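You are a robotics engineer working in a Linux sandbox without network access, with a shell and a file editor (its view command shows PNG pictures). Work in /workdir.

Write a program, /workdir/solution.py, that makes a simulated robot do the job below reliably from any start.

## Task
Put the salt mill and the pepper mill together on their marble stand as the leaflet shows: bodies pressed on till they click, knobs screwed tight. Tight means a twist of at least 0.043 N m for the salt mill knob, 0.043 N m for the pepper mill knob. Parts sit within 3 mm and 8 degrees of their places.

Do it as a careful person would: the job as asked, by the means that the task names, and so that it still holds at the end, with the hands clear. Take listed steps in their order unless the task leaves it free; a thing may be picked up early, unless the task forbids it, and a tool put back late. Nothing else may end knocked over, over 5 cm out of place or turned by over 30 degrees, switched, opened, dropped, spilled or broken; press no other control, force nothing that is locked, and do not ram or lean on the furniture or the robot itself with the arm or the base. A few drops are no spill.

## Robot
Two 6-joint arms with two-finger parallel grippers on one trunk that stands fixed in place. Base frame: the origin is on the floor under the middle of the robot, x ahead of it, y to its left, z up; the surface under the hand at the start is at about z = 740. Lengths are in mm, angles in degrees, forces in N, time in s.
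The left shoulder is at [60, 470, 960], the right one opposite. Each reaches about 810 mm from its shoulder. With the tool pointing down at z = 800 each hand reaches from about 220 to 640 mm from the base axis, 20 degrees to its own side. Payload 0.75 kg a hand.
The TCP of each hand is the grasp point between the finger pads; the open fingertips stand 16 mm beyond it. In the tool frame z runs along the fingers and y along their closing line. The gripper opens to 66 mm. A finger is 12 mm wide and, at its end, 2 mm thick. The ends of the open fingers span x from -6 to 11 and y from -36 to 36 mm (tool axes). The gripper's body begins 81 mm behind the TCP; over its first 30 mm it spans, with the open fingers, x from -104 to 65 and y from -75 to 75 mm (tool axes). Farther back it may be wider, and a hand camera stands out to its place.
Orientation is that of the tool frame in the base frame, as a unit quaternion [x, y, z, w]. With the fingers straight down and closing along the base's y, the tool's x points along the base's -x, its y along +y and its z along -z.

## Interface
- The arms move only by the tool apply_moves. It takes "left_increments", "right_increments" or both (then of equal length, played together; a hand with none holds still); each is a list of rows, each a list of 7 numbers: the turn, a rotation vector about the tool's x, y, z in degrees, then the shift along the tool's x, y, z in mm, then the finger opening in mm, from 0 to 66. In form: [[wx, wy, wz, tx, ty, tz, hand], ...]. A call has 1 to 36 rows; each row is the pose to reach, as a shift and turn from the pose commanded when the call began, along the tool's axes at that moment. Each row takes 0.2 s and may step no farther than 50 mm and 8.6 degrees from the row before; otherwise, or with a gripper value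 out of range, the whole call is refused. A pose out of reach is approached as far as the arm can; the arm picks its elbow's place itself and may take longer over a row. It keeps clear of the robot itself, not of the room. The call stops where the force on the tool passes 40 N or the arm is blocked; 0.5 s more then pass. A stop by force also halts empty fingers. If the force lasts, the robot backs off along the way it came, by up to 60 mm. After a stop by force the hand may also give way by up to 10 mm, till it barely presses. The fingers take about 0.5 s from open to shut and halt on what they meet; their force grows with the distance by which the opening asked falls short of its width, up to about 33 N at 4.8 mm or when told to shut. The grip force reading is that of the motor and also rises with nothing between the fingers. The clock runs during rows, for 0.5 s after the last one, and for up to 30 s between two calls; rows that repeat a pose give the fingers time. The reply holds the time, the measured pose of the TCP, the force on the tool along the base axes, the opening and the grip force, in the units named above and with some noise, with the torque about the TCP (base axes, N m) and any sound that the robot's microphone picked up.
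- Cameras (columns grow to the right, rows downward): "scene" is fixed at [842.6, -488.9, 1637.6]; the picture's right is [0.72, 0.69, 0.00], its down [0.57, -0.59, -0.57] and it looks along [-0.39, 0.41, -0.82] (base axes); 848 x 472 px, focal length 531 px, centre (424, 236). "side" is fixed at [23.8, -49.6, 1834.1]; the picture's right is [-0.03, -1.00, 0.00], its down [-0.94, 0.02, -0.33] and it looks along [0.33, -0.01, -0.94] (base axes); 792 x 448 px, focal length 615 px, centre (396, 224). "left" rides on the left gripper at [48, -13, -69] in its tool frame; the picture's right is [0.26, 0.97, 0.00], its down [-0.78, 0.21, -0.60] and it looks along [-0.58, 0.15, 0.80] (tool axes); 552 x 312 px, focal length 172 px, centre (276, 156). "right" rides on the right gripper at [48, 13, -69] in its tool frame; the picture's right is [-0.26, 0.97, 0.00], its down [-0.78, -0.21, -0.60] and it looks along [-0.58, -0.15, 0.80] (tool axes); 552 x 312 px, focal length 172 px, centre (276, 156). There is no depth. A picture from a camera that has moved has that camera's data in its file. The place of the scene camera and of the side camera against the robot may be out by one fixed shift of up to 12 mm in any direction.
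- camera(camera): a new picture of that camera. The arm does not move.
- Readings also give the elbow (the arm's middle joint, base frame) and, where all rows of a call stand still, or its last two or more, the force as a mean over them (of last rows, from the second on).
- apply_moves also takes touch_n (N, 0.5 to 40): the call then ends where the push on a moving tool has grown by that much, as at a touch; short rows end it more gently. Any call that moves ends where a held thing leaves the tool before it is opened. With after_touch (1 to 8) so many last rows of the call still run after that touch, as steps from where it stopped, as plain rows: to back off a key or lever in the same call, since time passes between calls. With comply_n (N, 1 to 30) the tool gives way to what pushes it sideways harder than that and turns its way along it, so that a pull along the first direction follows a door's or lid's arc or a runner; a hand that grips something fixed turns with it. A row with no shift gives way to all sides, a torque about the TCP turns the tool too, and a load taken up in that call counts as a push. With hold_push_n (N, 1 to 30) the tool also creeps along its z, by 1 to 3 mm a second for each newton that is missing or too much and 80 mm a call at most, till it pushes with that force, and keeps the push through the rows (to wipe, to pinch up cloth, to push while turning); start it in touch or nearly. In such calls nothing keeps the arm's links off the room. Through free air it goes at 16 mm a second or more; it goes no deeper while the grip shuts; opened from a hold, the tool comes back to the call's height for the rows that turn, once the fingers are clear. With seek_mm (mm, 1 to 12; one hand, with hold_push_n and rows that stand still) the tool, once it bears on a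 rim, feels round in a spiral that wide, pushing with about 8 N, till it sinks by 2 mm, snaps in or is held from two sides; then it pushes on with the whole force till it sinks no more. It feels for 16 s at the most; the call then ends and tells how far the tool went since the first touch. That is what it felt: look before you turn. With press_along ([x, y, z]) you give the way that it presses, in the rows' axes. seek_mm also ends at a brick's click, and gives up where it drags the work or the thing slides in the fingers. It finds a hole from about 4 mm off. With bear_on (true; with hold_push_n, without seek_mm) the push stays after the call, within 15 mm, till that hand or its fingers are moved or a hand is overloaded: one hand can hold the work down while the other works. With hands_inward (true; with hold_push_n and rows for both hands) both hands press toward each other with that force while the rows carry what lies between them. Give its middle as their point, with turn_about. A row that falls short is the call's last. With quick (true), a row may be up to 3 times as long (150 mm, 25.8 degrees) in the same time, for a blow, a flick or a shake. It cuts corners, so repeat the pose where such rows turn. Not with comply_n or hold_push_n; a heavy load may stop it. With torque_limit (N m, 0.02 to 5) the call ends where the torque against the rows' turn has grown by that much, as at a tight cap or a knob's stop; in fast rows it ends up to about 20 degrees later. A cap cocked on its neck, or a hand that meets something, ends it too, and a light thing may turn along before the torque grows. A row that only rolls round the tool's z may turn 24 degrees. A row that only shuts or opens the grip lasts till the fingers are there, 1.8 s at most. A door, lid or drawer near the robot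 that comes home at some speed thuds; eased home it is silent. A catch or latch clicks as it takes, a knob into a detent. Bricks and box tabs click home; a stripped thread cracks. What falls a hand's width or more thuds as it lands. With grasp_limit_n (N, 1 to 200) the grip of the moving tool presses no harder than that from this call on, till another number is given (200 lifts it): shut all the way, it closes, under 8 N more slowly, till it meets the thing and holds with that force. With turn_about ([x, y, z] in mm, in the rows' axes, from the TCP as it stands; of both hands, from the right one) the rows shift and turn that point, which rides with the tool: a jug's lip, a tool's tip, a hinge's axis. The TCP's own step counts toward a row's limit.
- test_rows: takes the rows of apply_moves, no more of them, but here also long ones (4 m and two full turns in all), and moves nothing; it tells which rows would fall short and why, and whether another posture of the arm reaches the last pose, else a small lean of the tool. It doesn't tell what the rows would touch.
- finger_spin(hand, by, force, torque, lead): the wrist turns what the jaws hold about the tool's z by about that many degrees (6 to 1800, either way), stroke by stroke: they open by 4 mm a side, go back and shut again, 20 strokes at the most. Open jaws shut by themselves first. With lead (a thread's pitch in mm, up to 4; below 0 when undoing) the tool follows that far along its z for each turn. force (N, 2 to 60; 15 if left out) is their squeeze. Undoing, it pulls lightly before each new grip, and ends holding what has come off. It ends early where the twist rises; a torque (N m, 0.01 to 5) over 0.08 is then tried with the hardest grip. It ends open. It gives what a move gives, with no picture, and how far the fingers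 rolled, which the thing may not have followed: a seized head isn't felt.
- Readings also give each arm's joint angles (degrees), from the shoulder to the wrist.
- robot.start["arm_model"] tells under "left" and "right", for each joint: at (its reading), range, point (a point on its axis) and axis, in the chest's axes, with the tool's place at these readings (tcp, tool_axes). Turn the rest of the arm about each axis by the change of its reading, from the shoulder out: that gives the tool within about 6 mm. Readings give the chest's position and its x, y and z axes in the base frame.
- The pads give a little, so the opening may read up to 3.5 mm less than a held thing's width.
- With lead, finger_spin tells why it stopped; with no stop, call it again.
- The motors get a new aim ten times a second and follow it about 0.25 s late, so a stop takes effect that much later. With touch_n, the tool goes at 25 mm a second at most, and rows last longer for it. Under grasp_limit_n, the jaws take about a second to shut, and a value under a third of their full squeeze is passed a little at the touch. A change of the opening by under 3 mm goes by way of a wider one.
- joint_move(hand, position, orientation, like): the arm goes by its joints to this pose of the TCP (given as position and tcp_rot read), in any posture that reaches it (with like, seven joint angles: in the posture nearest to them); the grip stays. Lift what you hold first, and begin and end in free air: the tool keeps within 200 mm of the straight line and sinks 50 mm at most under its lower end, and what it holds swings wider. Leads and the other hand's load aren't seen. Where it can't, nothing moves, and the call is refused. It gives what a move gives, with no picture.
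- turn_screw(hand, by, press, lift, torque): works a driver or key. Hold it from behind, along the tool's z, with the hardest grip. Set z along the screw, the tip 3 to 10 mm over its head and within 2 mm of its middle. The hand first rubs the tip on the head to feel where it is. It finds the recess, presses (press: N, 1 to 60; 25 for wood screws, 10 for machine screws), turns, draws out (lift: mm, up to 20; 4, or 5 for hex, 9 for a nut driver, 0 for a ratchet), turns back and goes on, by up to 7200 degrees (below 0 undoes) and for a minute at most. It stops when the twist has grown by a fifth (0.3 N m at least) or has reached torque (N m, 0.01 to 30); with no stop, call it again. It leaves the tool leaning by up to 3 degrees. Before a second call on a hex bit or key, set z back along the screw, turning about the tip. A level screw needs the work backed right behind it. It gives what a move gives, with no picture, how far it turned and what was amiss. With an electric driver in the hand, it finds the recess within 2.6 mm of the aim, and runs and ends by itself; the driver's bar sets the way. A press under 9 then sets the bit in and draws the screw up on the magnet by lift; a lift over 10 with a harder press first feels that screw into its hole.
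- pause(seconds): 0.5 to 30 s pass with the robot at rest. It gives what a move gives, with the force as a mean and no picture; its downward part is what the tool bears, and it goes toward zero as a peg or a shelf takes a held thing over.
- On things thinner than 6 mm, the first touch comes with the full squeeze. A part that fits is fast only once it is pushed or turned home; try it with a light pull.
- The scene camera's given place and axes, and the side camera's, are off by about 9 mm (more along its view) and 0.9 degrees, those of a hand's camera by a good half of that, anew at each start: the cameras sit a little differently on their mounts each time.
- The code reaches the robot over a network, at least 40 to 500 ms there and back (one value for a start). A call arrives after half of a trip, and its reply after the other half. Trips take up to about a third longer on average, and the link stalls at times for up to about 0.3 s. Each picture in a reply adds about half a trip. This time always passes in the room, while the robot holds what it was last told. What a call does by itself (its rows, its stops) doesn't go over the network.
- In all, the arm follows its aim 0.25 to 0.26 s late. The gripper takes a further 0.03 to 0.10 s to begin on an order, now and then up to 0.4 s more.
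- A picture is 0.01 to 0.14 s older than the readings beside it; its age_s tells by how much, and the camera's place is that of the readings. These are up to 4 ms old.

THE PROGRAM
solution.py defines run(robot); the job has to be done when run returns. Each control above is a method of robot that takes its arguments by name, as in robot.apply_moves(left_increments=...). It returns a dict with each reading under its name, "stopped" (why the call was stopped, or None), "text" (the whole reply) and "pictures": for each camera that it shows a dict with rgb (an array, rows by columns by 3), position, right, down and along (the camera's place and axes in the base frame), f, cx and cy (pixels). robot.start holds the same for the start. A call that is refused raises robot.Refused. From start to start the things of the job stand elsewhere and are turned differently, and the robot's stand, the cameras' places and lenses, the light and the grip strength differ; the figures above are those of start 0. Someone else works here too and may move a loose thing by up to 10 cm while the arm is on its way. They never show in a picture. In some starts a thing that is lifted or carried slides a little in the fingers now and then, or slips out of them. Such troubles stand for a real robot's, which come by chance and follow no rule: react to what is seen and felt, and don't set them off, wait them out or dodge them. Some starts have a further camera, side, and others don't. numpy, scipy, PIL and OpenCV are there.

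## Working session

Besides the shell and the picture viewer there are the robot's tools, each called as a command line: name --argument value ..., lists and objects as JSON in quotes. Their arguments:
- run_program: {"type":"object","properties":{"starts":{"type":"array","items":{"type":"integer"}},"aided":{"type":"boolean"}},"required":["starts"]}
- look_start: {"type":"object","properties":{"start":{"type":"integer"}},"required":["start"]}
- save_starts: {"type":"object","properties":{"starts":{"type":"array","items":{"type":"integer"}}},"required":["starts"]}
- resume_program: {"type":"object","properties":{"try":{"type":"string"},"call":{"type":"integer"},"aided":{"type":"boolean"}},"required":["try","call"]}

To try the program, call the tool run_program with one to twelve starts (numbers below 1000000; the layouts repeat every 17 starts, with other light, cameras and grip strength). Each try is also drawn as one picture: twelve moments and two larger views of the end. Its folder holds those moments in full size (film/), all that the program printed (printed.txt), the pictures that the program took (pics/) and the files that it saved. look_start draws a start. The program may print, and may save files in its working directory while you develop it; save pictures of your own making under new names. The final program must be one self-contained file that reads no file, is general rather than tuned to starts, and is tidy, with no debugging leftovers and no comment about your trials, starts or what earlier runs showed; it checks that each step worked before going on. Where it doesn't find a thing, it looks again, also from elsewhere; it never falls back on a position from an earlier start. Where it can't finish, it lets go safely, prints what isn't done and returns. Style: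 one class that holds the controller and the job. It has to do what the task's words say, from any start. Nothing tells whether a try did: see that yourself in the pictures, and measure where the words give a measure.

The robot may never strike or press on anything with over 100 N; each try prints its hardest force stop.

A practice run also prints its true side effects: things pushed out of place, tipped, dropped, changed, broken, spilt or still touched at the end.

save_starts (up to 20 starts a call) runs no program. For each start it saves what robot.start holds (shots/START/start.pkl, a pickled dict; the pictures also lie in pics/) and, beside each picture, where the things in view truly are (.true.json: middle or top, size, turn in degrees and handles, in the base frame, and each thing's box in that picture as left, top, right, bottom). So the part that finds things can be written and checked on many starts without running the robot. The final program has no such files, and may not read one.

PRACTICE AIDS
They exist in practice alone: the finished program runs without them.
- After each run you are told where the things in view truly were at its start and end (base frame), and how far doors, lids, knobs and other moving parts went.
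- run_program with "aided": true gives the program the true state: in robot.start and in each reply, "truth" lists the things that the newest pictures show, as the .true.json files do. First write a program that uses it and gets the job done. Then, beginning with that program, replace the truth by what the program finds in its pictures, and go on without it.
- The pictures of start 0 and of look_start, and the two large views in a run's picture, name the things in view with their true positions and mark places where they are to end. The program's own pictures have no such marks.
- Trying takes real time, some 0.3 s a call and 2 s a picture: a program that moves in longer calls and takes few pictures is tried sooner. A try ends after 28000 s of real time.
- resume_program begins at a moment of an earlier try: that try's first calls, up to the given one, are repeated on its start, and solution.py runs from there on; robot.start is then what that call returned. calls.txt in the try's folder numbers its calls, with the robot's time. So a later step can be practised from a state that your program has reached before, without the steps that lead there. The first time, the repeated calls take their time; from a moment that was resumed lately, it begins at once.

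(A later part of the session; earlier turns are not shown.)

```bash
cd /workdir/dev/src; cat c_core.py d_move.py
```

```text
class MillJob:
    """Controller and job."""

    def __init__(self, robot):
        self.robot = robot
        self.nodes, self.things, self.lost, self.misses, self.given_up, self.sounds = [], [], [], [], [], []
        self.floor = ABOVE_ALL
        self.cov = np.zeros((0, 0))
        self.random = np.random.default_rng(0)
        self.arms = [self.new_arm(side, robot.start) for side in SHOULDERS]
        self.read(robot.start)

    # ------------------------------------------------------------ the filter

    def new_node(self, kind, parent, local, spread, **more):
        """Adds a frame whose place in its parent is known as well as the spread says."""
        size = len(self.cov)
        self.cov = np.pad(self.cov, (0, 6))
        self.cov[size:, size:] = np.diag(np.square(spread))
        node = Record(kind=kind, parent=parent, local=local, at=slice(size, size + 6), **more)
        self.nodes.append(node)
        return node

    def new_arm(self, side, reply):
        base = self.new_node("base", None, np.eye(4), np.zeros(6))
        self.doubt(base, BASE_SPREAD, pose(SHOULDERS[side]))
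        arm = self.new_node("arm", base, None, JOINT_SPREAD, side=side, offsets=np.zeros(6), held=None,
                            play=np.zeros((2, 6)), lag_doubt=np.zeros((2, 6)), way=np.zeros(6), way_out=[],
                            span=66, opening=66.0)
        read = self.read_pose(side, reply)
        arm.joints = solve(side, read, np.sign(reply[side + "_joint angles"][5]))[0]
        arm.aim = arm.joints.copy()
        arm.tool = self.new_node("tool", arm, np.eye(4), FLEX_SPREAD)
        arm.camera = self.new_node("camera", arm.tool, invert(read) @ camera_pose(reply["pictures"][side]), MOUNT_SPREAD)
        return arm

    def frame(self, node):
        """The best guess of a node's true pose."""
        return np.eye(4) if node is None else self.frame(node.parent) @ node.local

    def slope(self, node):
        """How a node's pose, in its own axes, depends on the filter's state."""
        if node is None:
            return np.zeros((6, len(self.cov)))
        out = carry_over(node.local) @ self.slope(node.parent)
        if node.kind == "arm":
            rates = jacobian(node.side, node.joints + node.offsets, node.local[:3, 3])
            out[:, node.at] = np.kron(np.eye(2), node.local[:3, :3].T) @ rates
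        else:
            out[:, node.at] += np.eye(6)
        return out

    def relation(self, node, other):
        """A node's pose as seen from another, and how it depends on the state."""
        local = invert(self.frame(other)) @ self.frame(node)
        return local, self.slope(node) - carry_over(local) @ self.slope(other)

    def absorb(self, slope, information, pull):
        """Takes in a measurement, given in information form."""
        spread = self.cov @ slope.T
        gain = spread @ np.linalg.inv(np.eye(len(slope)) + information @ slope @ spread)
        step = gain @ pull
        self.cov -= gain @ information @ spread.T
        self.cov = (self.cov + self.cov.T) / 2
        for node in self.nodes:
            if node.kind == "arm":
                node.offsets = node.offsets + step[node.at]
                node.local = chain(node.side, node.joints + node.offsets).tool
            else:
                node.local = node.local @ twist(step[node.at])

    def attach(self, node, parent):
        """From now on the node moves with another parent."""
        node.local, slope = self.relation(node, parent)
        node.parent = parent
        self.cov[node.at] = slope @ self.cov
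        self.cov[:, node.at] = self.cov @ slope.T

    def reset(self, node, parent, local, spread):
        """Forgets what was known of a node and puts it somewhere."""
        node.parent, node.local = parent, local
        self.cov[node.at] = self.cov[:, node.at] = 0
        self.doubt(node, spread)

    def turn_round(self, part):
        """Takes the other end of a part for its top."""
        flip = pose(UP * part.form.height, about(0, 180))
        part.local = part.local @ flip
        self.cov[part.at] = carry_over(flip) @ self.cov[part.at]
        self.cov[:, part.at] = self.cov[:, part.at] @ carry_over(flip).T

    def doubt(self, node, spread, pivot=np.eye(4)):
        """A node may have moved by this much, along and about the axes of a pivot given in its own frame."""
        spans = carry_over(invert(pivot)) * spread
        self.cov[node.at, node.at] += spans @ spans.T

    def jostle(self, mill, spread):
        """What stands of a mill may have shifted sideways as a whole."""
        spans = np.zeros((len(self.cov), 2))
        for part in self.things:
            if part.fitted and part.mill == mill:
                spans[part.at][:3] = spread * part.local[:2, :3].T
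        self.cov += spans @ spans.T

    def take_in(self, node, other, point, place, spread):
        """Takes in that a point on a node's axis lies at a place in another's frame, as nearly as the spread says."""
        local, slope = self.relation(node, other)
        rows = local[:3, :3] @ carry_over(pose(UP * point))[:3] @ slope
        information = np.diag(1 / np.square(spread))
        self.absorb(rows, information, information @ (place - apply(local, UP * point)))

    # ------------------------------------------------------------ readings

    @staticmethod
    def read_pose(side, reply):
        return pose(reply[side + "_position"], Rotation.from_quat(reply[side + "_tcp_rot"]).as_matrix())

    def read(self, reply):
        for arm in self.arms:
            side = arm.side
            bend = np.copysign(1, reply[side + "_joint angles"][5])
            self.read_joints(arm, solve(side, self.read_pose(side, reply), bend)[0])
            arm.width = reply[side + "_grip_width"]
            arm.force = np.array(reply[side + "_wrist_force"])
            arm.moment = np.array(reply[side + "_moment"])
        return reply

    def read_joints(self, arm, joints):
        """Takes a new reading; what the arm's flex was known to be fades as the posture changes."""
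        keep = np.exp(-norm((joints - arm.joints) / FLEX_RANGE))
        arm.joints, arm.local = joints, chain(arm.side, joints + arm.offsets).tool
        arm.tool.local = twist(keep * twist_of(arm.tool.local))
        self.cov[arm.tool.at] *= keep
        self.cov[:, arm.tool.at] *= keep
        self.doubt(arm.tool, FLEX_SPREAD * np.sqrt(1 - keep ** 2))


    # ------------------------------------------------------------ moving

    def joints_for(self, arm, tools, bend=None):
        """The joint readings at which the tool truly has these poses, and how awkward each posture is."""
        bend = np.sign(arm.joints[4] + arm.offsets[4]) if bend is None else bend
        joints, stretch = solve(arm.side, invert(arm.parent.local) @ tools @ invert(arm.tool.local), bend)
        return joints - arm.offsets, strain(joints - arm.offsets, stretch)

    def aims_for(self, arm, path):
        """The commands that make the joints follow a path, in spite of their sag and friction."""
        aims, aim, last = [], arm.aim, arm.joints
        for joints in path:
            rising, falling = joint_lag(arm.side, joints) + arm.play
            moves = np.abs(joints - last) > 0.01
            aim = np.where(moves, joints - np.where(joints > last, rising, falling), aim)
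            arm.way = np.where(moves, np.sign(joints - last), arm.way)
            last = np.where(moves, joints, last)
            aims.append(aim)
        return aims

    def learn_lag(self, arm, before, asked):
        """Corrects the joints' expected lag after a free move; the shoulder's only for the way that it was sent."""
        ways = arm.way * np.array([[1], [-1]]) > 0
        error = (ways * (arm.joints - arm.aim - joint_lag(arm.side, arm.joints) - arm.play)).sum(0)
        counts = ~IS_SHOULDER | ways & (np.abs(asked - before) > 0.04)
        arm.lag_doubt += (LAG_SPREAD ** 2 - arm.lag_doubt) * min(0.04 + norm(asked - before) / 60, 1)
        doubt = np.maximum(arm.lag_doubt, 0.3 * (error ** 2 - 3 * LANDING_SPREAD ** 2))
        gain = counts * doubt / (doubt + LANDING_SPREAD ** 2)
        arm.play = np.clip(arm.play + gain * error, -PLAY_LIMIT, PLAY_LIMIT)
        arm.lag_doubt *= 1 - gain

    def call(self, arm, name, **arguments):
        """Moves an arm and notes what is heard; fails if the arm is stopped or loses what it holds."""
        reply = self.read(getattr(self.robot, name)(**arguments))
        self.sounds += re.findall("snap|pop", str(reply.get("heard")))
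        if reply["stopped"]:
            arm.aim = arm.joints.copy()
        for hand in self.arms:
            if hand.held and hand.width < 0.8 * PARTS[hand.held.kind].width - 1.5:
                part, hand.held = hand.held, None
                self.lose(part)
                raise RuntimeError(f"the {part.kind} slipped out of the fingers")
        if reply["stopped"]:
            raise RuntimeError(reply["stopped"])

    def command(self, arm, aims, pace=20.0, **options):
        """Sends joint commands as rows that step no farther than the pace."""
        steps, last = [], arm.aim
        for aim in aims:
            ends = chain(arm.side, np.array([last, aim])).tool
            way = twist_of(invert(ends[0]) @ ends[1])
            count = int(max(norm(way[:3]) / pace, norm(way[3:]) / 8.2, np.abs(aim - last).max() / 12)) + 1
            steps += [last + (aim - last) * (i + 1) / count for i in range(count)]
            last = aim
        for first in range(0, len(steps), 36):
            some = np.array(steps[first:first + 36])
            ways = invert(chain(arm.side, arm.aim).tool) @ chain(arm.side, some).tool
            rows = np.c_[turn_of(ways[:, :3, :3]), ways[:, :3, 3], np.full(len(some), arm.opening)]
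            arm.aim = some[-1]
            self.call(arm, "apply_moves", **{arm.side + "_increments": rows.tolist()}, **options)

    def glide(self, arm, *goals, pace=20.0, free=True):
        """Takes the tool through some poses in straight lines."""
        frames, last = [], self.frame(arm.tool)
        for goal in goals:
            way, angle = goal[:3, 3] - last[:3, 3], turn_of(goal[:3, :3] @ last[:3, :3].T)
            count = int(max(norm(way) / (0.9 * pace), norm(angle) / 7.6)) + 1
            shares = np.arange(1, count + 1)[:, None] / count
            frames += list(pose(last[:3, 3] + shares * way, turn(shares * angle) @ last[:3, :3]))
            last = goal
        path = np.r_[[arm.joints], self.joints_for(arm, np.array(frames))[0]]
        if np.abs(np.diff(path, axis=0)).max() > 45:
            raise RuntimeError("the wrist cannot follow a straight line here")
        self.command(arm, self.aims_for(arm, path[1:]), pace)
        if free:
            self.learn_lag(arm, path[max(len(path) - 4, 0)], path[-1])

    def nudge(self, arm, frame, goal, scales, free=True):
        """Brings a frame that rides with the tool to a near goal. The shoulder turns back only if it has to.

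        The scales are the errors that count alike: sideways, in height, in lean and in spin.
        """
        weights = 1 / np.repeat(scales, [2, 1, 2, 1])
        wanted = weights * np.r_[goal[:3, 3] - frame[:3, 3], turn_of(goal[:3, :3] @ frame[:3, :3].T)]
        rates = weights[:, None] * jacobian(arm.side, arm.joints + arm.offsets, frame[:3, 3])
        full, spared = (np.linalg.solve(used.T @ used + 0.03 * np.eye(6), wanted @ used)
                        for used in (rates, rates * ~IS_SHOULDER))
        step = spared if full[1] * arm.way[1] < 0 and norm(rates @ (full - spared)) < 1.2 else full
        before = arm.joints
        self.command(arm, self.aims_for(arm, [before + step]), 8.0)
        if free:
            self.learn_lag(arm, before, before + step)

    def swing(self, arm, joints, splits=2):
        """Goes through free air to another posture, each joint turning evenly."""
        before, rest = arm.joints, arm.aim
        arm.aim = self.aims_for(arm, [joints])[0]
        tool = chain(arm.side, arm.aim).tool
        like = np.insert((arm.aim - JOINT_ZERO) * JOINT_SIGN[arm.side], 2, 0.0)
        try:
            self.call(arm, "joint_move", hand=arm.side, position=tool[:3, 3].tolist(), like=like.tolist(),
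                      orientation=Rotation.from_matrix(tool[:3, :3]).as_quat().tolist())
            self.learn_lag(arm, before, joints)
        except self.robot.Refused as refusal:
            arm.aim = rest
            if not splits:
                raise RuntimeError(str(refusal)) from None
            halfway = before + np.outer([0.5, 0.35, 0.65], joints - before)
            self.swing(arm, halfway[np.minimum(np.abs(halfway[:, 4]), 15).argmax()], splits - 1)
            self.swing(arm, joints, splits - 1)

    def relax(self, arm):
        """Takes the push off an arm without moving it."""
        arm.way = np.zeros(6)
        self.command(arm, [arm.joints - (joint_lag(arm.side, arm.joints) + arm.play).mean(0)])

    def grip(self, arm, opening, force=None):
        """Sets the fingers, with the arm at rest."""
        if opening != arm.opening:
            arm.opening = float(opening)
            self.command(arm, [arm.aim], **({"grasp_limit_n": force} if force else {}))
```

```bash
cd /workdir/dev/src; cat g_job.py
```

```text
    # ------------------------------------------------------------ taking stock

    def withdraw(self, arm):
        """Takes a hand out from among the things, by the way that was planned for it."""
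        way, arm.way_out = arm.way_out, []
        if way:
            self.relax(arm)
            if not arm.held and arm.opening < arm.span:
                self.grip(arm, arm.span)
            self.glide(arm, *way, pace=12.0, free=False)

    def park(self, *arms):
        for arm in arms:
            self.withdraw(arm)
        for arm in arms:
            if np.abs(arm.joints - self.parked(arm)).max() > 6:
                self.travel(arm, self.parked(arm))

    def survey(self, jitter=0.0, near=None):
        """Pictures of the table, or of what lies near some places, by the free hands and from above everything."""
        self.park(*self.arms)
        self.floor, views = ABOVE_ALL, []
        try:
            for arm, mirror in zip(self.arms, (1, -1)):
                outlooks = OUTLOOKS + jitter * self.random.uniform(-1, 1, OUTLOOKS.shape) * [25, 40, 20, 5]
                for x, y, heading, tilt in outlooks * [1, mirror, mirror, 1]:
                    joints, awkward = self.joints_for(arm, pose([x, y, ABOVE_ALL + 35], pointing(heading, tilt)), 1)
                    wanted = near is None or norm(near - [x + 40, y]).min() < 260
                    if wanted and np.isfinite(awkward) and not arm.held:
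                        self.grip(arm, 66)
                        self.travel(arm, joints)
                        views.append(self.picture(arm))
                self.park(arm)
        finally:
            self.floor = TABLE
        return views

    def close_looks(self, part, slant):
        """Pictures of a part from two sides, each placed by the sure things in it, and with the part's match."""
        point, views = apply(self.frame(part), part.form.middle), []
        near, far = sorted(self.arms, key=lambda arm: norm(SHOULDERS[arm.side] - point))
        for arm in (near, far, near, far):
            joints = None if len(views) == 2 or arm.held else self.plan_view(
                arm, point, viewing_distance(part), slant, [view.camera[:3, 3] - point for view in views])
            if joints is not None:
                self.park(self.other(arm))
                self.travel(arm, joints)
                views.append(self.picture(arm))
                self.get_bearings(views[-1], part)
        self.park(*self.arms)
        return views

    def get_bearings(self, view, part):
        """Fits the sure things near a camera to its picture, the nearest first, and then a part."""
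        def distance(thing):
            return norm(apply(self.frame(thing), thing.form.middle) - view.camera[:3, 3])

        for thing in sorted(self.things, key=distance):
            if thing is not part and thing.kind not in ("leaflet", *FITTINGS) and distance(thing) < 330:
                if not self.doubtful(thing):
                    self.track(view, thing)
        view.match = self.track(view, part) or 0
        view.camera = self.frame(view.arm.camera)

    def doubtful(self, thing):
        faint = thing.merit < 0.33 and thing.kind != "shaft"
        return thing.kind in PARTS and not thing.fitted and (faint or lean(self.frame(thing)) > 3)

    def identify(self, views):
        """Finds the missing things in some pictures; parts that are not plain to see there get a closer look."""
        looked_at = [np.zeros(3)]
        for rounds_left in (3, 2, 1, 0):
            doubtful = list(filter(self.doubtful, self.find_things(views)))
            fresh = [part for part in doubtful if norm(looked_at - self.frame(part)[:3, 3]).min() > 40]
            if not fresh or not rounds_left:
                return
            for part in fresh:
                looked_at.append(self.frame(part)[:3, 3])
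                views += self.close_looks(part, 40)
            for part in doubtful:
                self.lose(part)

    def search(self):
        """Looks for what is missing: around where it was, then over the whole table from new places."""
        places = [self.frame(thing)[:2, 3] for thing in self.lost if not thing.parent]
        for near in [np.array(places)] * bool(places) + [None, None]:
            views = self.survey(near is None, near) if self.missing() else []
            if views:
                self.identify(views)
        self.given_up = self.missing()

    def take_stock(self):
        views = self.survey()
        if not self.all_of("board"):
            self.calibrate(views)
        self.identify(views)

    def locate(self, kind, mill):
        """A part that is needed now, with the stand and all other things in their known places."""
        needed = [(kind, mill), ("stand", None)]
        if any(name in needed or name not in self.given_up for name in self.missing()):
            self.search()
        for name in needed:
            if not self.thing(*name):
                raise RuntimeError(f"the {name[0]} is not to be found")
        return self.thing(kind, mill)

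    # ------------------------------------------------------------ picking

    def around(self, place, reach):
        """The loose parts near a place, the nearest first."""
        def distance(thing):
            return norm((self.frame(thing)[:3, 3] - place)[:2])

        loose = [thing for thing in self.things if thing.kind in PARTS and not thing.parent]
        return sorted((thing for thing in loose if distance(thing) < reach), key=distance)

    def confirm(self, arm, part):
        """Looks at a part and at its neighbours; fails if one of them has gone."""
        view, place = self.picture(arm), self.frame(part)[:3, 3]
        for thing in [part] + [other for other in self.around(place, 160) if other is not part]:
            match = self.track(view, thing)
            if match is not None and match < (PRESENT if thing is part else GONE * (not thing.form.coiled)):
                self.miss(thing, "is not where it was")

    def reach(self, arm, part, hold, opening, *others):
        """Brings open fingers round a part, in a pose given in the part's axes, looking on the way."""
        arm.span, arm.way_out = opening, [self.frame(arm.tool)]
        for way in (30, 5):
            self.glide(arm, backed(self.frame(part) @ hold, way), pace=12.0)
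            view = self.picture(arm)
            matches = [self.track(view, thing) for thing in (part, *others)]
            if matches[0] is not None and matches[0] < GONE and not part.fitted:
                self.miss(part, "is not where it was")
        self.settle(arm, self.frame(part) @ hold)

    def settle(self, arm, goal):
        """Brings the fingertips to a near pose."""
        for _ in range(4):
            tool = self.frame(arm.tool)
            if norm((goal - tool)[:3, 3]) > 0.7 or norm(turn_of(goal[:3, :3] @ tool[:3, :3].T)) > 1.5:
                self.nudge(arm, tool, goal, (0.4, 0.5, 1, 1))

    def pinch(self, arm, part, force, endwise=False):
        """Shuts the fingers; fails unless they meet something as wide as the part."""
        self.grip(arm, 0, force)
        if abs(arm.width - (part.form.height if endwise else PARTS[part.kind].width)) > 4:
            if part.fitted:
                raise RuntimeError(f"the fingers have missed the {part.kind}")
            self.miss(part, "is not between the fingers")

    def loosen(self, part, slack):
        """A held part may have slid or swivelled between the pads by about this much."""
        self.doubt(part, slack * np.array([1, 0.2, 1, 0.5, 1.5, 0.5]), invert(part.local) @ PINCH)

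    def pick(self, part, plan):
        """Takes a part up."""
        arm, height = plan.arm, part.form.height / 2 if plan.endwise else PARTS[part.kind].hold
        self.grip(arm, plan.opening)
        self.travel(arm, plan.joints)
        self.unsettle(part, 1.5, 3 if part.kind == "shaft" else 10)
        self.confirm(arm, part)
        frame = self.frame(part)
        lift, bend = self.lift_for(frame), np.sign(arm.joints[4:5])
        if self.rate_picks(arm, frame[None] @ plan.hold, bend, plan.opening, lift)[1][0] > plan.pick_cost + 10:
            raise RuntimeError(f"the {part.kind} has to be taken another way")
        self.reach(arm, part, plan.hold, plan.opening)
        self.pinch(arm, part, 8 if part.form.coiled else 25, plan.endwise)
        self.attach(part, arm.tool)
        arm.held, part.fitted = part, False
        axis, pinched = part.local[:3, 2], apply(part.local, UP * height)
        axes = turn(np.cross(axis, unit(axis * ([0, 1, 0] if plan.endwise else [1, 0, 1]))) / RAD) @ part.local[:3, :3]
        part.local = pose(pinched * [1, 0, 1] - height * axes[:, 2], axes)
        arm.way_out = [shifted(self.frame(arm.tool), UP * way) for way in (8, lift)]
        self.withdraw(arm)
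        self.loosen(part, 2.0)
        self.track(self.picture(arm), part)

    # ------------------------------------------------------------ putting

    def plan_put(self, arm, goal, rise):
        """The postures by which a hand can lower what it holds onto a goal, and then leave it."""
        puts = self.plan_puts(arm, arm.held, invert(arm.held.local)[None], goal, rise)
        if not np.isfinite(puts.cost.min()):
            raise RuntimeError(f"the {arm.held.kind} cannot be put down as it is held")
        return puts.joints[puts.cost.argmin()]

    def let_go(self, arm, parent=None):
        """Opens the fingers and leaves the part that they held."""
        part, arm.held = arm.held, None
        self.attach(part, parent)
        arm.span, arm.way_out = opening_for(part.kind), retreat_from(self.frame(arm.tool))
        self.withdraw(arm)

    def set_down(self, arm, goal):
        """Puts what a hand holds in a resting pose on a free spot."""
        part = arm.held
        self.travel(arm, self.plan_put(arm, goal, HOVER)[0])
        self.loosen(part, 1.5)
        self.track(self.picture(arm), part)
        frame = self.frame(part)
        goal = pose(goal[:3, 3], turn(np.cross(frame[:3, 2], goal[:3, 2]) / RAD) @ frame[:3, :3])
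        arm.way_out = [self.frame(arm.tool)]
        self.glide(arm, shifted(goal, 6 * UP) @ invert(part.local), pace=10.0)
        for height in (2, -2.5):
            self.nudge(arm, self.frame(part), shifted(goal, height * UP), (1, 0.5, 1, 3), free=False)
        self.let_go(arm)
        self.reset(part, None, pose([*self.frame(part)[:2, 3], goal[2, 3]], goal[:3, :3]), [1, 1, 1, 0.5, 0.5, 0])
        self.unsettle(part, 1.5, 10)
        self.confirm(arm, part)

    def relay(self, part):
        """Moves a part to a free spot from which it can be taken to its mill, or else moves a neighbour away."""
        place = self.frame(part)[:3, 3]
        for thing in [part] + [other for other in self.around(place, 100) if other is not part]:
            plan = self.plan_relay(thing)
            if np.isfinite(plan.cost):
                self.pick(thing, plan)
                self.set_down(plan.arm, plan.stop)
                self.park(*self.arms)
                return
        self.lose(part)
        raise RuntimeError(f"the {part.kind} cannot be brought to its place")

    def on_axis(self, mill, guide, height):
        """The point of a mill's axis at a height above the stand, going by the stand or by one of the parts."""
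        if guide == "stand":
            return apply(self.frame(self.thing(guide)), SEATS[mill] + UP * height)
        if not self.thing(guide, mill):
            raise RuntimeError(f"the {guide} is not in its place")
        return apply(self.frame(self.thing(guide, mill)), UP * (height - PARTS[guide].rest))

    def destination(self, part):
        """Where the fingers let a part go, and how far above that its way down begins."""
        spec = PARTS[part.kind]
        return pose(self.on_axis(part.mill, "stand", spec.release)), spec.gates[0][0] + HOVER - spec.release

    def offset(self, part, guide):
        """How far a part's bottom is beside its mill's axis, and how high above the stand."""
        bottom = self.frame(part)[:3, 3]
        height = bottom[2] - self.on_axis(part.mill, guide, 0)[2]
        return (bottom - self.on_axis(part.mill, guide, height))[:2], height

    def watch(self, arms, part, slack=0.3):
        """Looks at a part and at what stands of its mill, the best seen first; gives each thing's best match."""
        holders = [arm.tool for arm in self.arms if arm.held is part]
        if holders:
            self.loosen(part, slack)
        self.jostle(part.mill, 0.25)
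        things = [thing for thing in self.things if thing is not part
                  and (thing.kind in ("stand", "board") or thing.mill == part.mill and thing.fitted)]
        matches = {}
        for arm in arms:
            view = self.picture(arm)
            for thing in sorted(things, key=lambda thing: -self.showing(view, thing)) + [part]:
                match = self.track(view, thing, least=0.4 if thing.kind == "board" else 0.22)
                if thing is part and holders and match is not None and match < 0.3:
                    match = max(match, self.recapture(view, part, [part] + holders))
                if match is not None:
                    matches[thing.kind] = max(match, matches.get(thing.kind, 0))
        return matches

    def steer(self, arm, part, guide, height, aside=(0, 0), free=True):
        """Takes a held part, upright, to a near height on its mill's axis."""
        frame = self.frame(part)
        goal = pose(self.on_axis(part.mill, guide, height) + [*aside, 0], upright(frame) @ frame[:3, :3])
        self.nudge(arm, frame, goal, (0.3, 0.8, 0.7, 3), free)

    def descend(self, arm, part, guide, bottom, step, aside=(0, 0), free=False):
        """Lowers a held part along its mill's axis, unless it is held up; gives the height that it has got to."""
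        now = self.offset(part, guide)[1]
        for height in np.linspace(now, bottom, int(abs(now - bottom) / step) + 2)[1:]:
            self.steer(arm, part, guide, height, aside, free)
            now = self.offset(part, guide)[1]
            if now > height + 4 + 0.3 * step:
                break
        return now

    def align(self, arms, part, guide, height, slack, aside):
        """Corrects a held part's place above a gate until the pictures show it upright and within the slack."""
        for _ in range(4):
            self.steer(arms[0], part, guide, height, aside)
            self.watch(arms, part)
            beside, now = self.offset(part, guide)
            if norm(beside - aside) < slack and abs(now - height) < 3 and lean(self.frame(part)) < 0.5 + slack:
                return

    def thread(self, arms, part, gate, guide, slack):
        """Gets a held part through a gate: lines it up, pushes lightly and, if it sits on the rim, tries beside."""
        arm, release = arms[0], PARTS[part.kind].release
        for aside in slack * np.r_[np.zeros((3, 2)), headings_at(0.9, 5), headings_at(1.8, 7)]:
            self.align(arms, part, guide, gate + 4, slack, aside)
            if self.descend(arm, part, guide, max(gate - 8, release - 3), 4.5, aside) < gate - 5:
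                return
            self.watch(arms, part, 0.8)
            if self.offset(part, guide)[1] < max(gate - 3, release + 2.2):
                return
            self.steer(arm, part, guide, gate + 5, aside, free=False)
        raise RuntimeError(f"the {part.kind} does not go on")

    def lower(self, arms, part, guide, bottom):
        """Lowers a part that is on the shaft; where it catches, it is lined up anew."""
        for _ in range(4):
            height = self.descend(arms[0], part, guide, bottom - 1, 12)
            if height < bottom + 4.5:
                return
            self.thread(arms, part, height, guide, 1.2)
        raise RuntimeError(f"the {part.kind} does not go down")

    def twist_home(self, arms, top):
        """Turns a held top to and fro, pushing lightly, until its square hole drops over the shaft."""
        arm, rest = arms[0], PARTS["top"].rest
        self.lower(arms, top, "shaft", rest + 18)
        self.descend(arm, top, "shaft", rest + 6, 4)
        tool, angles = self.frame(arm.tool), np.arange(-90, 91, 7.5)
        pivot = pose(self.frame(top)[:3, 3])
        tools = pivot @ pose(axes=about(2, angles)) @ invert(pivot) @ tool
        paths, bends = np.stack([tools, shifted(tools, -14 * UP)], 1), np.full(len(angles), np.sign(arm.joints[4]))
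        cost = self.rate(arm, paths, bends, opening_for("top"), ignore=[top])[1]
        blocked = np.r_[-97.5, angles[(cost > cost[12] + 8) & (angles != 0)], 97.5]
        near, far = sorted([blocked[blocked < 0].max() + 7.5, blocked[blocked > 0].min() - 7.5], key=abs)
        near *= abs(far) < 90
        for start, end in ((0, near), (near, far)):
            for angle in np.linspace(start, end, round(abs(end - start) / 7.5) + 1)[1:]:
                height = self.offset(top, "shaft")[1]
                if height < rest + 10:
                    return
                turned = about(2, angle) @ tool[:3, :3] @ top.local[:3, :3]
                goal = pose(self.on_axis(top.mill, "shaft", height - 4), turned)
                self.command(arm, self.aims_for(arm, [self.joints_for(arm, goal @ invert(top.local))[0]]))

    def clicked(self):
        return self.sounds[-1:] == ["snap"]

    def press(self, arm, part):
        """Pushes a held part down, harder and harder, until the body under it clicks."""
        tool = self.frame(arm.tool)
        for depth in (4, 7, 10, 14, 18, 23):
            if not self.clicked():
                self.glide(arm, shifted(tool, -depth * UP), free=False)
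        if not self.clicked():
            raise RuntimeError(f"the {part.mill} body does not click")

    def post_watcher(self, arm, part, height, path):
        """Sends the other hand to look at a mill from the side; gives the arms whose cameras see it."""
        watcher, point = self.other(arm), self.on_axis(part.mill, "stand", height)
        slant = 75 if height == ROD_TIP else 60
        own_sight = (self.frame(arm.camera) - self.frame(arm.tool) @ PINCH)[:3, 3]
        shunned = [own_sight] + [self.frame(arm.tool)[:3, 1]] * bool(part.form.size < 20)
        joints = self.plan_view(watcher, point, viewing_distance(part), slant, shunned, path)
        if joints is None:
            return [arm]
        self.grip(watcher, 66)
        self.travel(watcher, joints)
        return [arm, watcher]

    def insert(self, arm, part):
        """Puts a held part on its mill."""
        spec, stand = PARTS[part.kind], self.thing("stand")
        path = self.plan_put(arm, *self.destination(part))
        self.travel(arm, path[0])
        arms = self.post_watcher(arm, part, spec.watch, path)
        matches = self.watch(arms, part, 1.5)
        if max(matches.get(kind, 0) for kind in ("stand", "foot", "shaft")) < GONE:
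            self.lose(stand)
            raise RuntimeError("the stand is not where it was")
        gate, guide, slack = spec.gates[0]
        self.steer(arm, part, guide, gate + 18)
        self.watch(arms, part, 0.8)
        arm.way_out = [self.frame(arm.tool)]
        self.descend(arm, part, guide, gate + 9, 15, free=True)
        self.thread(arms, part, gate, guide, slack)
        if part.kind == "body":
            self.sounds = ["pop"]
        for gate, guide, slack in spec.gates[1:]:
            self.lower(arms, part, guide if gate < 20 else "shaft", gate + 8)
            self.thread(arms, part, gate, guide, slack)
        if part.kind == "top":
            self.twist_home(arms, part)
        if self.offset(part, guide)[1] > spec.release + 2.2:
            self.lower(arms, part, guide, spec.release)
        if self.sounds[-1:] == ["pop"] and part.kind != "knob":
            self.press(arm, part)
        self.let_go(arm, stand)
        self.inspect(arms, part)

    def inspect(self, arms, part):
        """Checks by the pictures that a part has come to rest in its place."""
        spec, stand = PARTS[part.kind], self.thing("stand")
        seat = SEATS[part.mill] + UP * spec.rest
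        place = (part.local[:3, 3] + seat) / 2 if spec.release < spec.rest + 5 else seat
        spun = upright(part.local) @ part.local[:3, :3]
        self.reset(part, stand, pose([*place[:2], seat[2]], spun), [1, 1, 1.2, 2, 2, 0])
        self.jostle(part.mill, 0.8)
        if max(self.watch(arms, part).get(part.kind, 0) for _ in range(2)) < PRESENT:
            self.lose(part)
            raise RuntimeError(f"the {part.kind} is not to be seen in its place")
        self.accept(part)

    def accept(self, part):
        """Takes in that a part is on its mill; fails if it was seen to sit wrongly and can be taken off again."""
        spec, stand = PARTS[part.kind], self.thing("stand")
        seat = SEATS[part.mill] + UP * spec.rest
        off = part.local[:3, 3] - seat
        if norm(off[:2]) > 4 + 0.02 * spec.rest or abs(off[2]) > 3 or lean(part.local) > 4 + 4 * (spec.rest > 5):
            if np.isfinite(self.pick_cost(part, self.frame(part))):
                self.attach(part, None)
                raise RuntimeError(f"the {part.kind} does not sit right")
        part.fitted = True
        if part.kind in ("top", "knob"):
            shaft = self.thing("shaft", part.mill)
            self.take_in(part, shaft, part.form.height * (part.kind == "top"), UP * 150, [0.4, 0.4, 99])
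        elif part.kind == "foot":
            self.take_in(part, stand, 0, seat, [1.2, 1.2, 0.5])
        else:
            foot = self.thing("foot", part.mill)
            self.take_in(part, foot, 0, UP * spec.rest, [0.6, 0.6, 0.5])
        if part.kind not in ("shaft", "knob"):
            self.take_in(part, stand, 100, seat + UP * 100, [1.6, 1.6, 99])

    def fell_into_place(self, kind, mill):
        """Whether a part that was lost on or above its mill turns out to be where it belongs."""
        part = next((part for part in self.lost if (part.kind, part.mill) == (kind, mill) and not part.parent), None)
        if not part or not self.thing("stand") or norm(self.offset(part, "stand")[0]) > 8:
            return False
        self.new_thing(kind, np.eye(4), np.zeros(6), mill)
        self.reset(part, self.thing("stand"), pose(SEATS[mill] + UP * PARTS[kind].rest), [1, 1, 1.2, 2, 2, 0])
        if max((view.match for view in self.close_looks(part, 60)), default=0) < PRESENT:
            self.lose(part)
        elif kind != "body" or self.clicked():
            self.accept(part)
        return part.fitted

    def fit(self, kind, mill):
        """One of the leaflet's steps, for one mill."""
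        if self.fell_into_place(kind, mill):
            return
        for relays_left in (3, 2, 1, 0):
            part = self.locate(kind, mill)
            goal, rise = self.destination(part)
            plan = self.plan_transfer(part, self.frame(part), goal, rise)
            if kind in ("ring", "spring") and lean(self.frame(part)) > 45:
                self.turn_round(part)
                turned = self.plan_transfer(part, self.frame(part), goal, rise)
                if turned.cost < plan.cost:
                    plan = turned
                else:
                    self.turn_round(part)
            if plan.cost < AWKWARD or np.isfinite(plan.cost) and not relays_left:
                break
            self.relay(part)
        else:
            raise RuntimeError(f"the {kind} cannot be gripped")
        self.pick(part, plan)
        self.insert(plan.arm, part)

    def hemmed_in(self):
        """The parts that no hand could get at when their turn comes, with the mills built so far."""
        parts = [self.thing(kind, mill) for kind in PARTS for mill in SEATS]
        parts = [(part, part.local) for part in parts if part and not part.parent]
        found = []
        for part, frame in parts:
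            near = min(norm((frame[:3, 3] - self.on_axis(mill, "stand", 0))[:2]) for mill in SEATS) < 190
            if near and part.kind not in ("foot", "shaft") and self.pick_cost(part, frame) > 9:
                found.append(part)
            part.local = pose(self.on_axis(part.mill, "stand", PARTS[part.kind].rest))
        for part, frame in parts:
            part.local = frame
        return found

    def make_room(self, kind, mill):
        self.relay(self.locate(kind, mill))

    # ------------------------------------------------------------ screwing

    def stroke(self, plan, top, knob, gripping):
        """One turn of the hand and back again; gives the twist that was read between the two hands."""
        arm, spec = plan.moving.arm, SCREWING[plan.moving.kind]
        tools = self.frame(top) @ plan.stroke
        self.settle(arm, tools[0])
        if gripping:
            self.pinch(arm, self.thing(plan.moving.kind, top.mill), spec.force)
            knob.turns += STROKE_STEP * (len(tools) - 1) / 360
        arm.way_out = [backed(self.frame(arm.tool), 70)]
        self.glide(arm, *shifted(tools[1:], -UP * (plan.moving.kind == "knob")), free=False)
        twist_read = spec.sense * (plan.still.arm.moment[2] - arm.moment[2])
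        self.grip(arm, spec.opening)
        self.glide(arm, *tools[-2::-1])
        self.doubt(knob, [0.1, 0.1, 0.5, 0.2, 0.2, 0])
        self.watch(self.arms, knob)
        return twist_read

    def tighten(self, mill):
        """Screws a knob down in strokes against the mill's top, until it has run out of thread and resists."""
        self.locate("stand", None)
        top, knob = self.thing("top", mill), self.thing("knob", mill)
        plan = self.plan_screwing(top)
        for hand in (plan.still, plan.moving):
            self.grip(hand.arm, SCREWING[hand.kind].opening)
            self.travel(hand.arm, hand.joints)
            self.watch([hand.arm], knob)
            self.reach(hand.arm, top, hand.hold, SCREWING[hand.kind].opening, knob)
            if hand is plan.still:
                self.pinch(hand.arm, self.thing(hand.kind, mill), SCREWING[hand.kind].force)
                self.relax(hand.arm)
        idle = np.mean([self.stroke(plan, top, knob, False) for _ in range(3)])
        twists, most = [], max(knob.turns + 3, THREAD_TURNS + 4)
        while len(twists) < 3 or knob.turns < (THREAD_TURNS if np.mean(twists[-3:]) > idle + 0.06 else most):
            twists.append(self.stroke(plan, top, knob, True))
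        self.withdraw(plan.moving.arm)
        if self.sounds[-1:] == ["pop"]:
            self.press(plan.still.arm, top)
        self.park(*self.arms)
        self.doubt(knob, [0.1, 0.1, 2, 0.2, 0.2, 0])
        self.close_looks(knob, 75)
        if apply(invert(self.frame(top)), self.frame(knob)[:3, 3])[2] > top.form.height + 2.5:
            raise RuntimeError(f"the {mill} knob has not gone down")

    # ------------------------------------------------------------ the job

    def tidy_up(self):
        """Gets the hands empty and out of the way."""
        self.park(*self.arms)
        for arm in self.arms:
            for goal in self.resting_places(arm.held) if arm.held else ():
                try:
                    self.set_down(arm, goal)
                except RuntimeError as trouble:
                    print(f"Setting down: {trouble}.")
                self.park(arm)
                if not arm.held:
                    break

    def persist(self, name, step, *arguments, attempts=6):
        """Does a step, beginning it anew whenever it fails; tells whether it was done."""
        for _ in range(attempts):
            try:
                self.tidy_up()
                step(*arguments)
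                return True
            except (RuntimeError, self.robot.Refused) as trouble:
                print(f"{name}: {trouble}.")
        return False

    def run(self):
        steps = [(f"{mill} {kind}", self.fit, kind, mill) for kind in PARTS for mill in SEATS]
        for mill, place in zip(SEATS, (len(steps) - 1, len(steps) + 1)):
            steps.insert(place, (f"{mill} knob's tightening", self.tighten, mill))
        undone, stuck = [], set()
        if not self.persist("Looking round", self.take_stock, attempts=3):
            stuck = set(SEATS)
        elif self.thing("stand"):
            for part in self.hemmed_in():
                self.persist("Making room", self.make_room, part.kind, part.mill, attempts=3)
        for step in steps:
            if step[-1] in stuck or not self.persist(*step):
                stuck.add(step[-1])
                undone.append(step[0])
        self.persist("Clearing the hands", self.tidy_up, attempts=3)
        print("Not done: " + ", ".join(undone) + "." if undone else "Both mills are together, their knobs tight.")


def run(robot):
    MillJob(robot).run()
```

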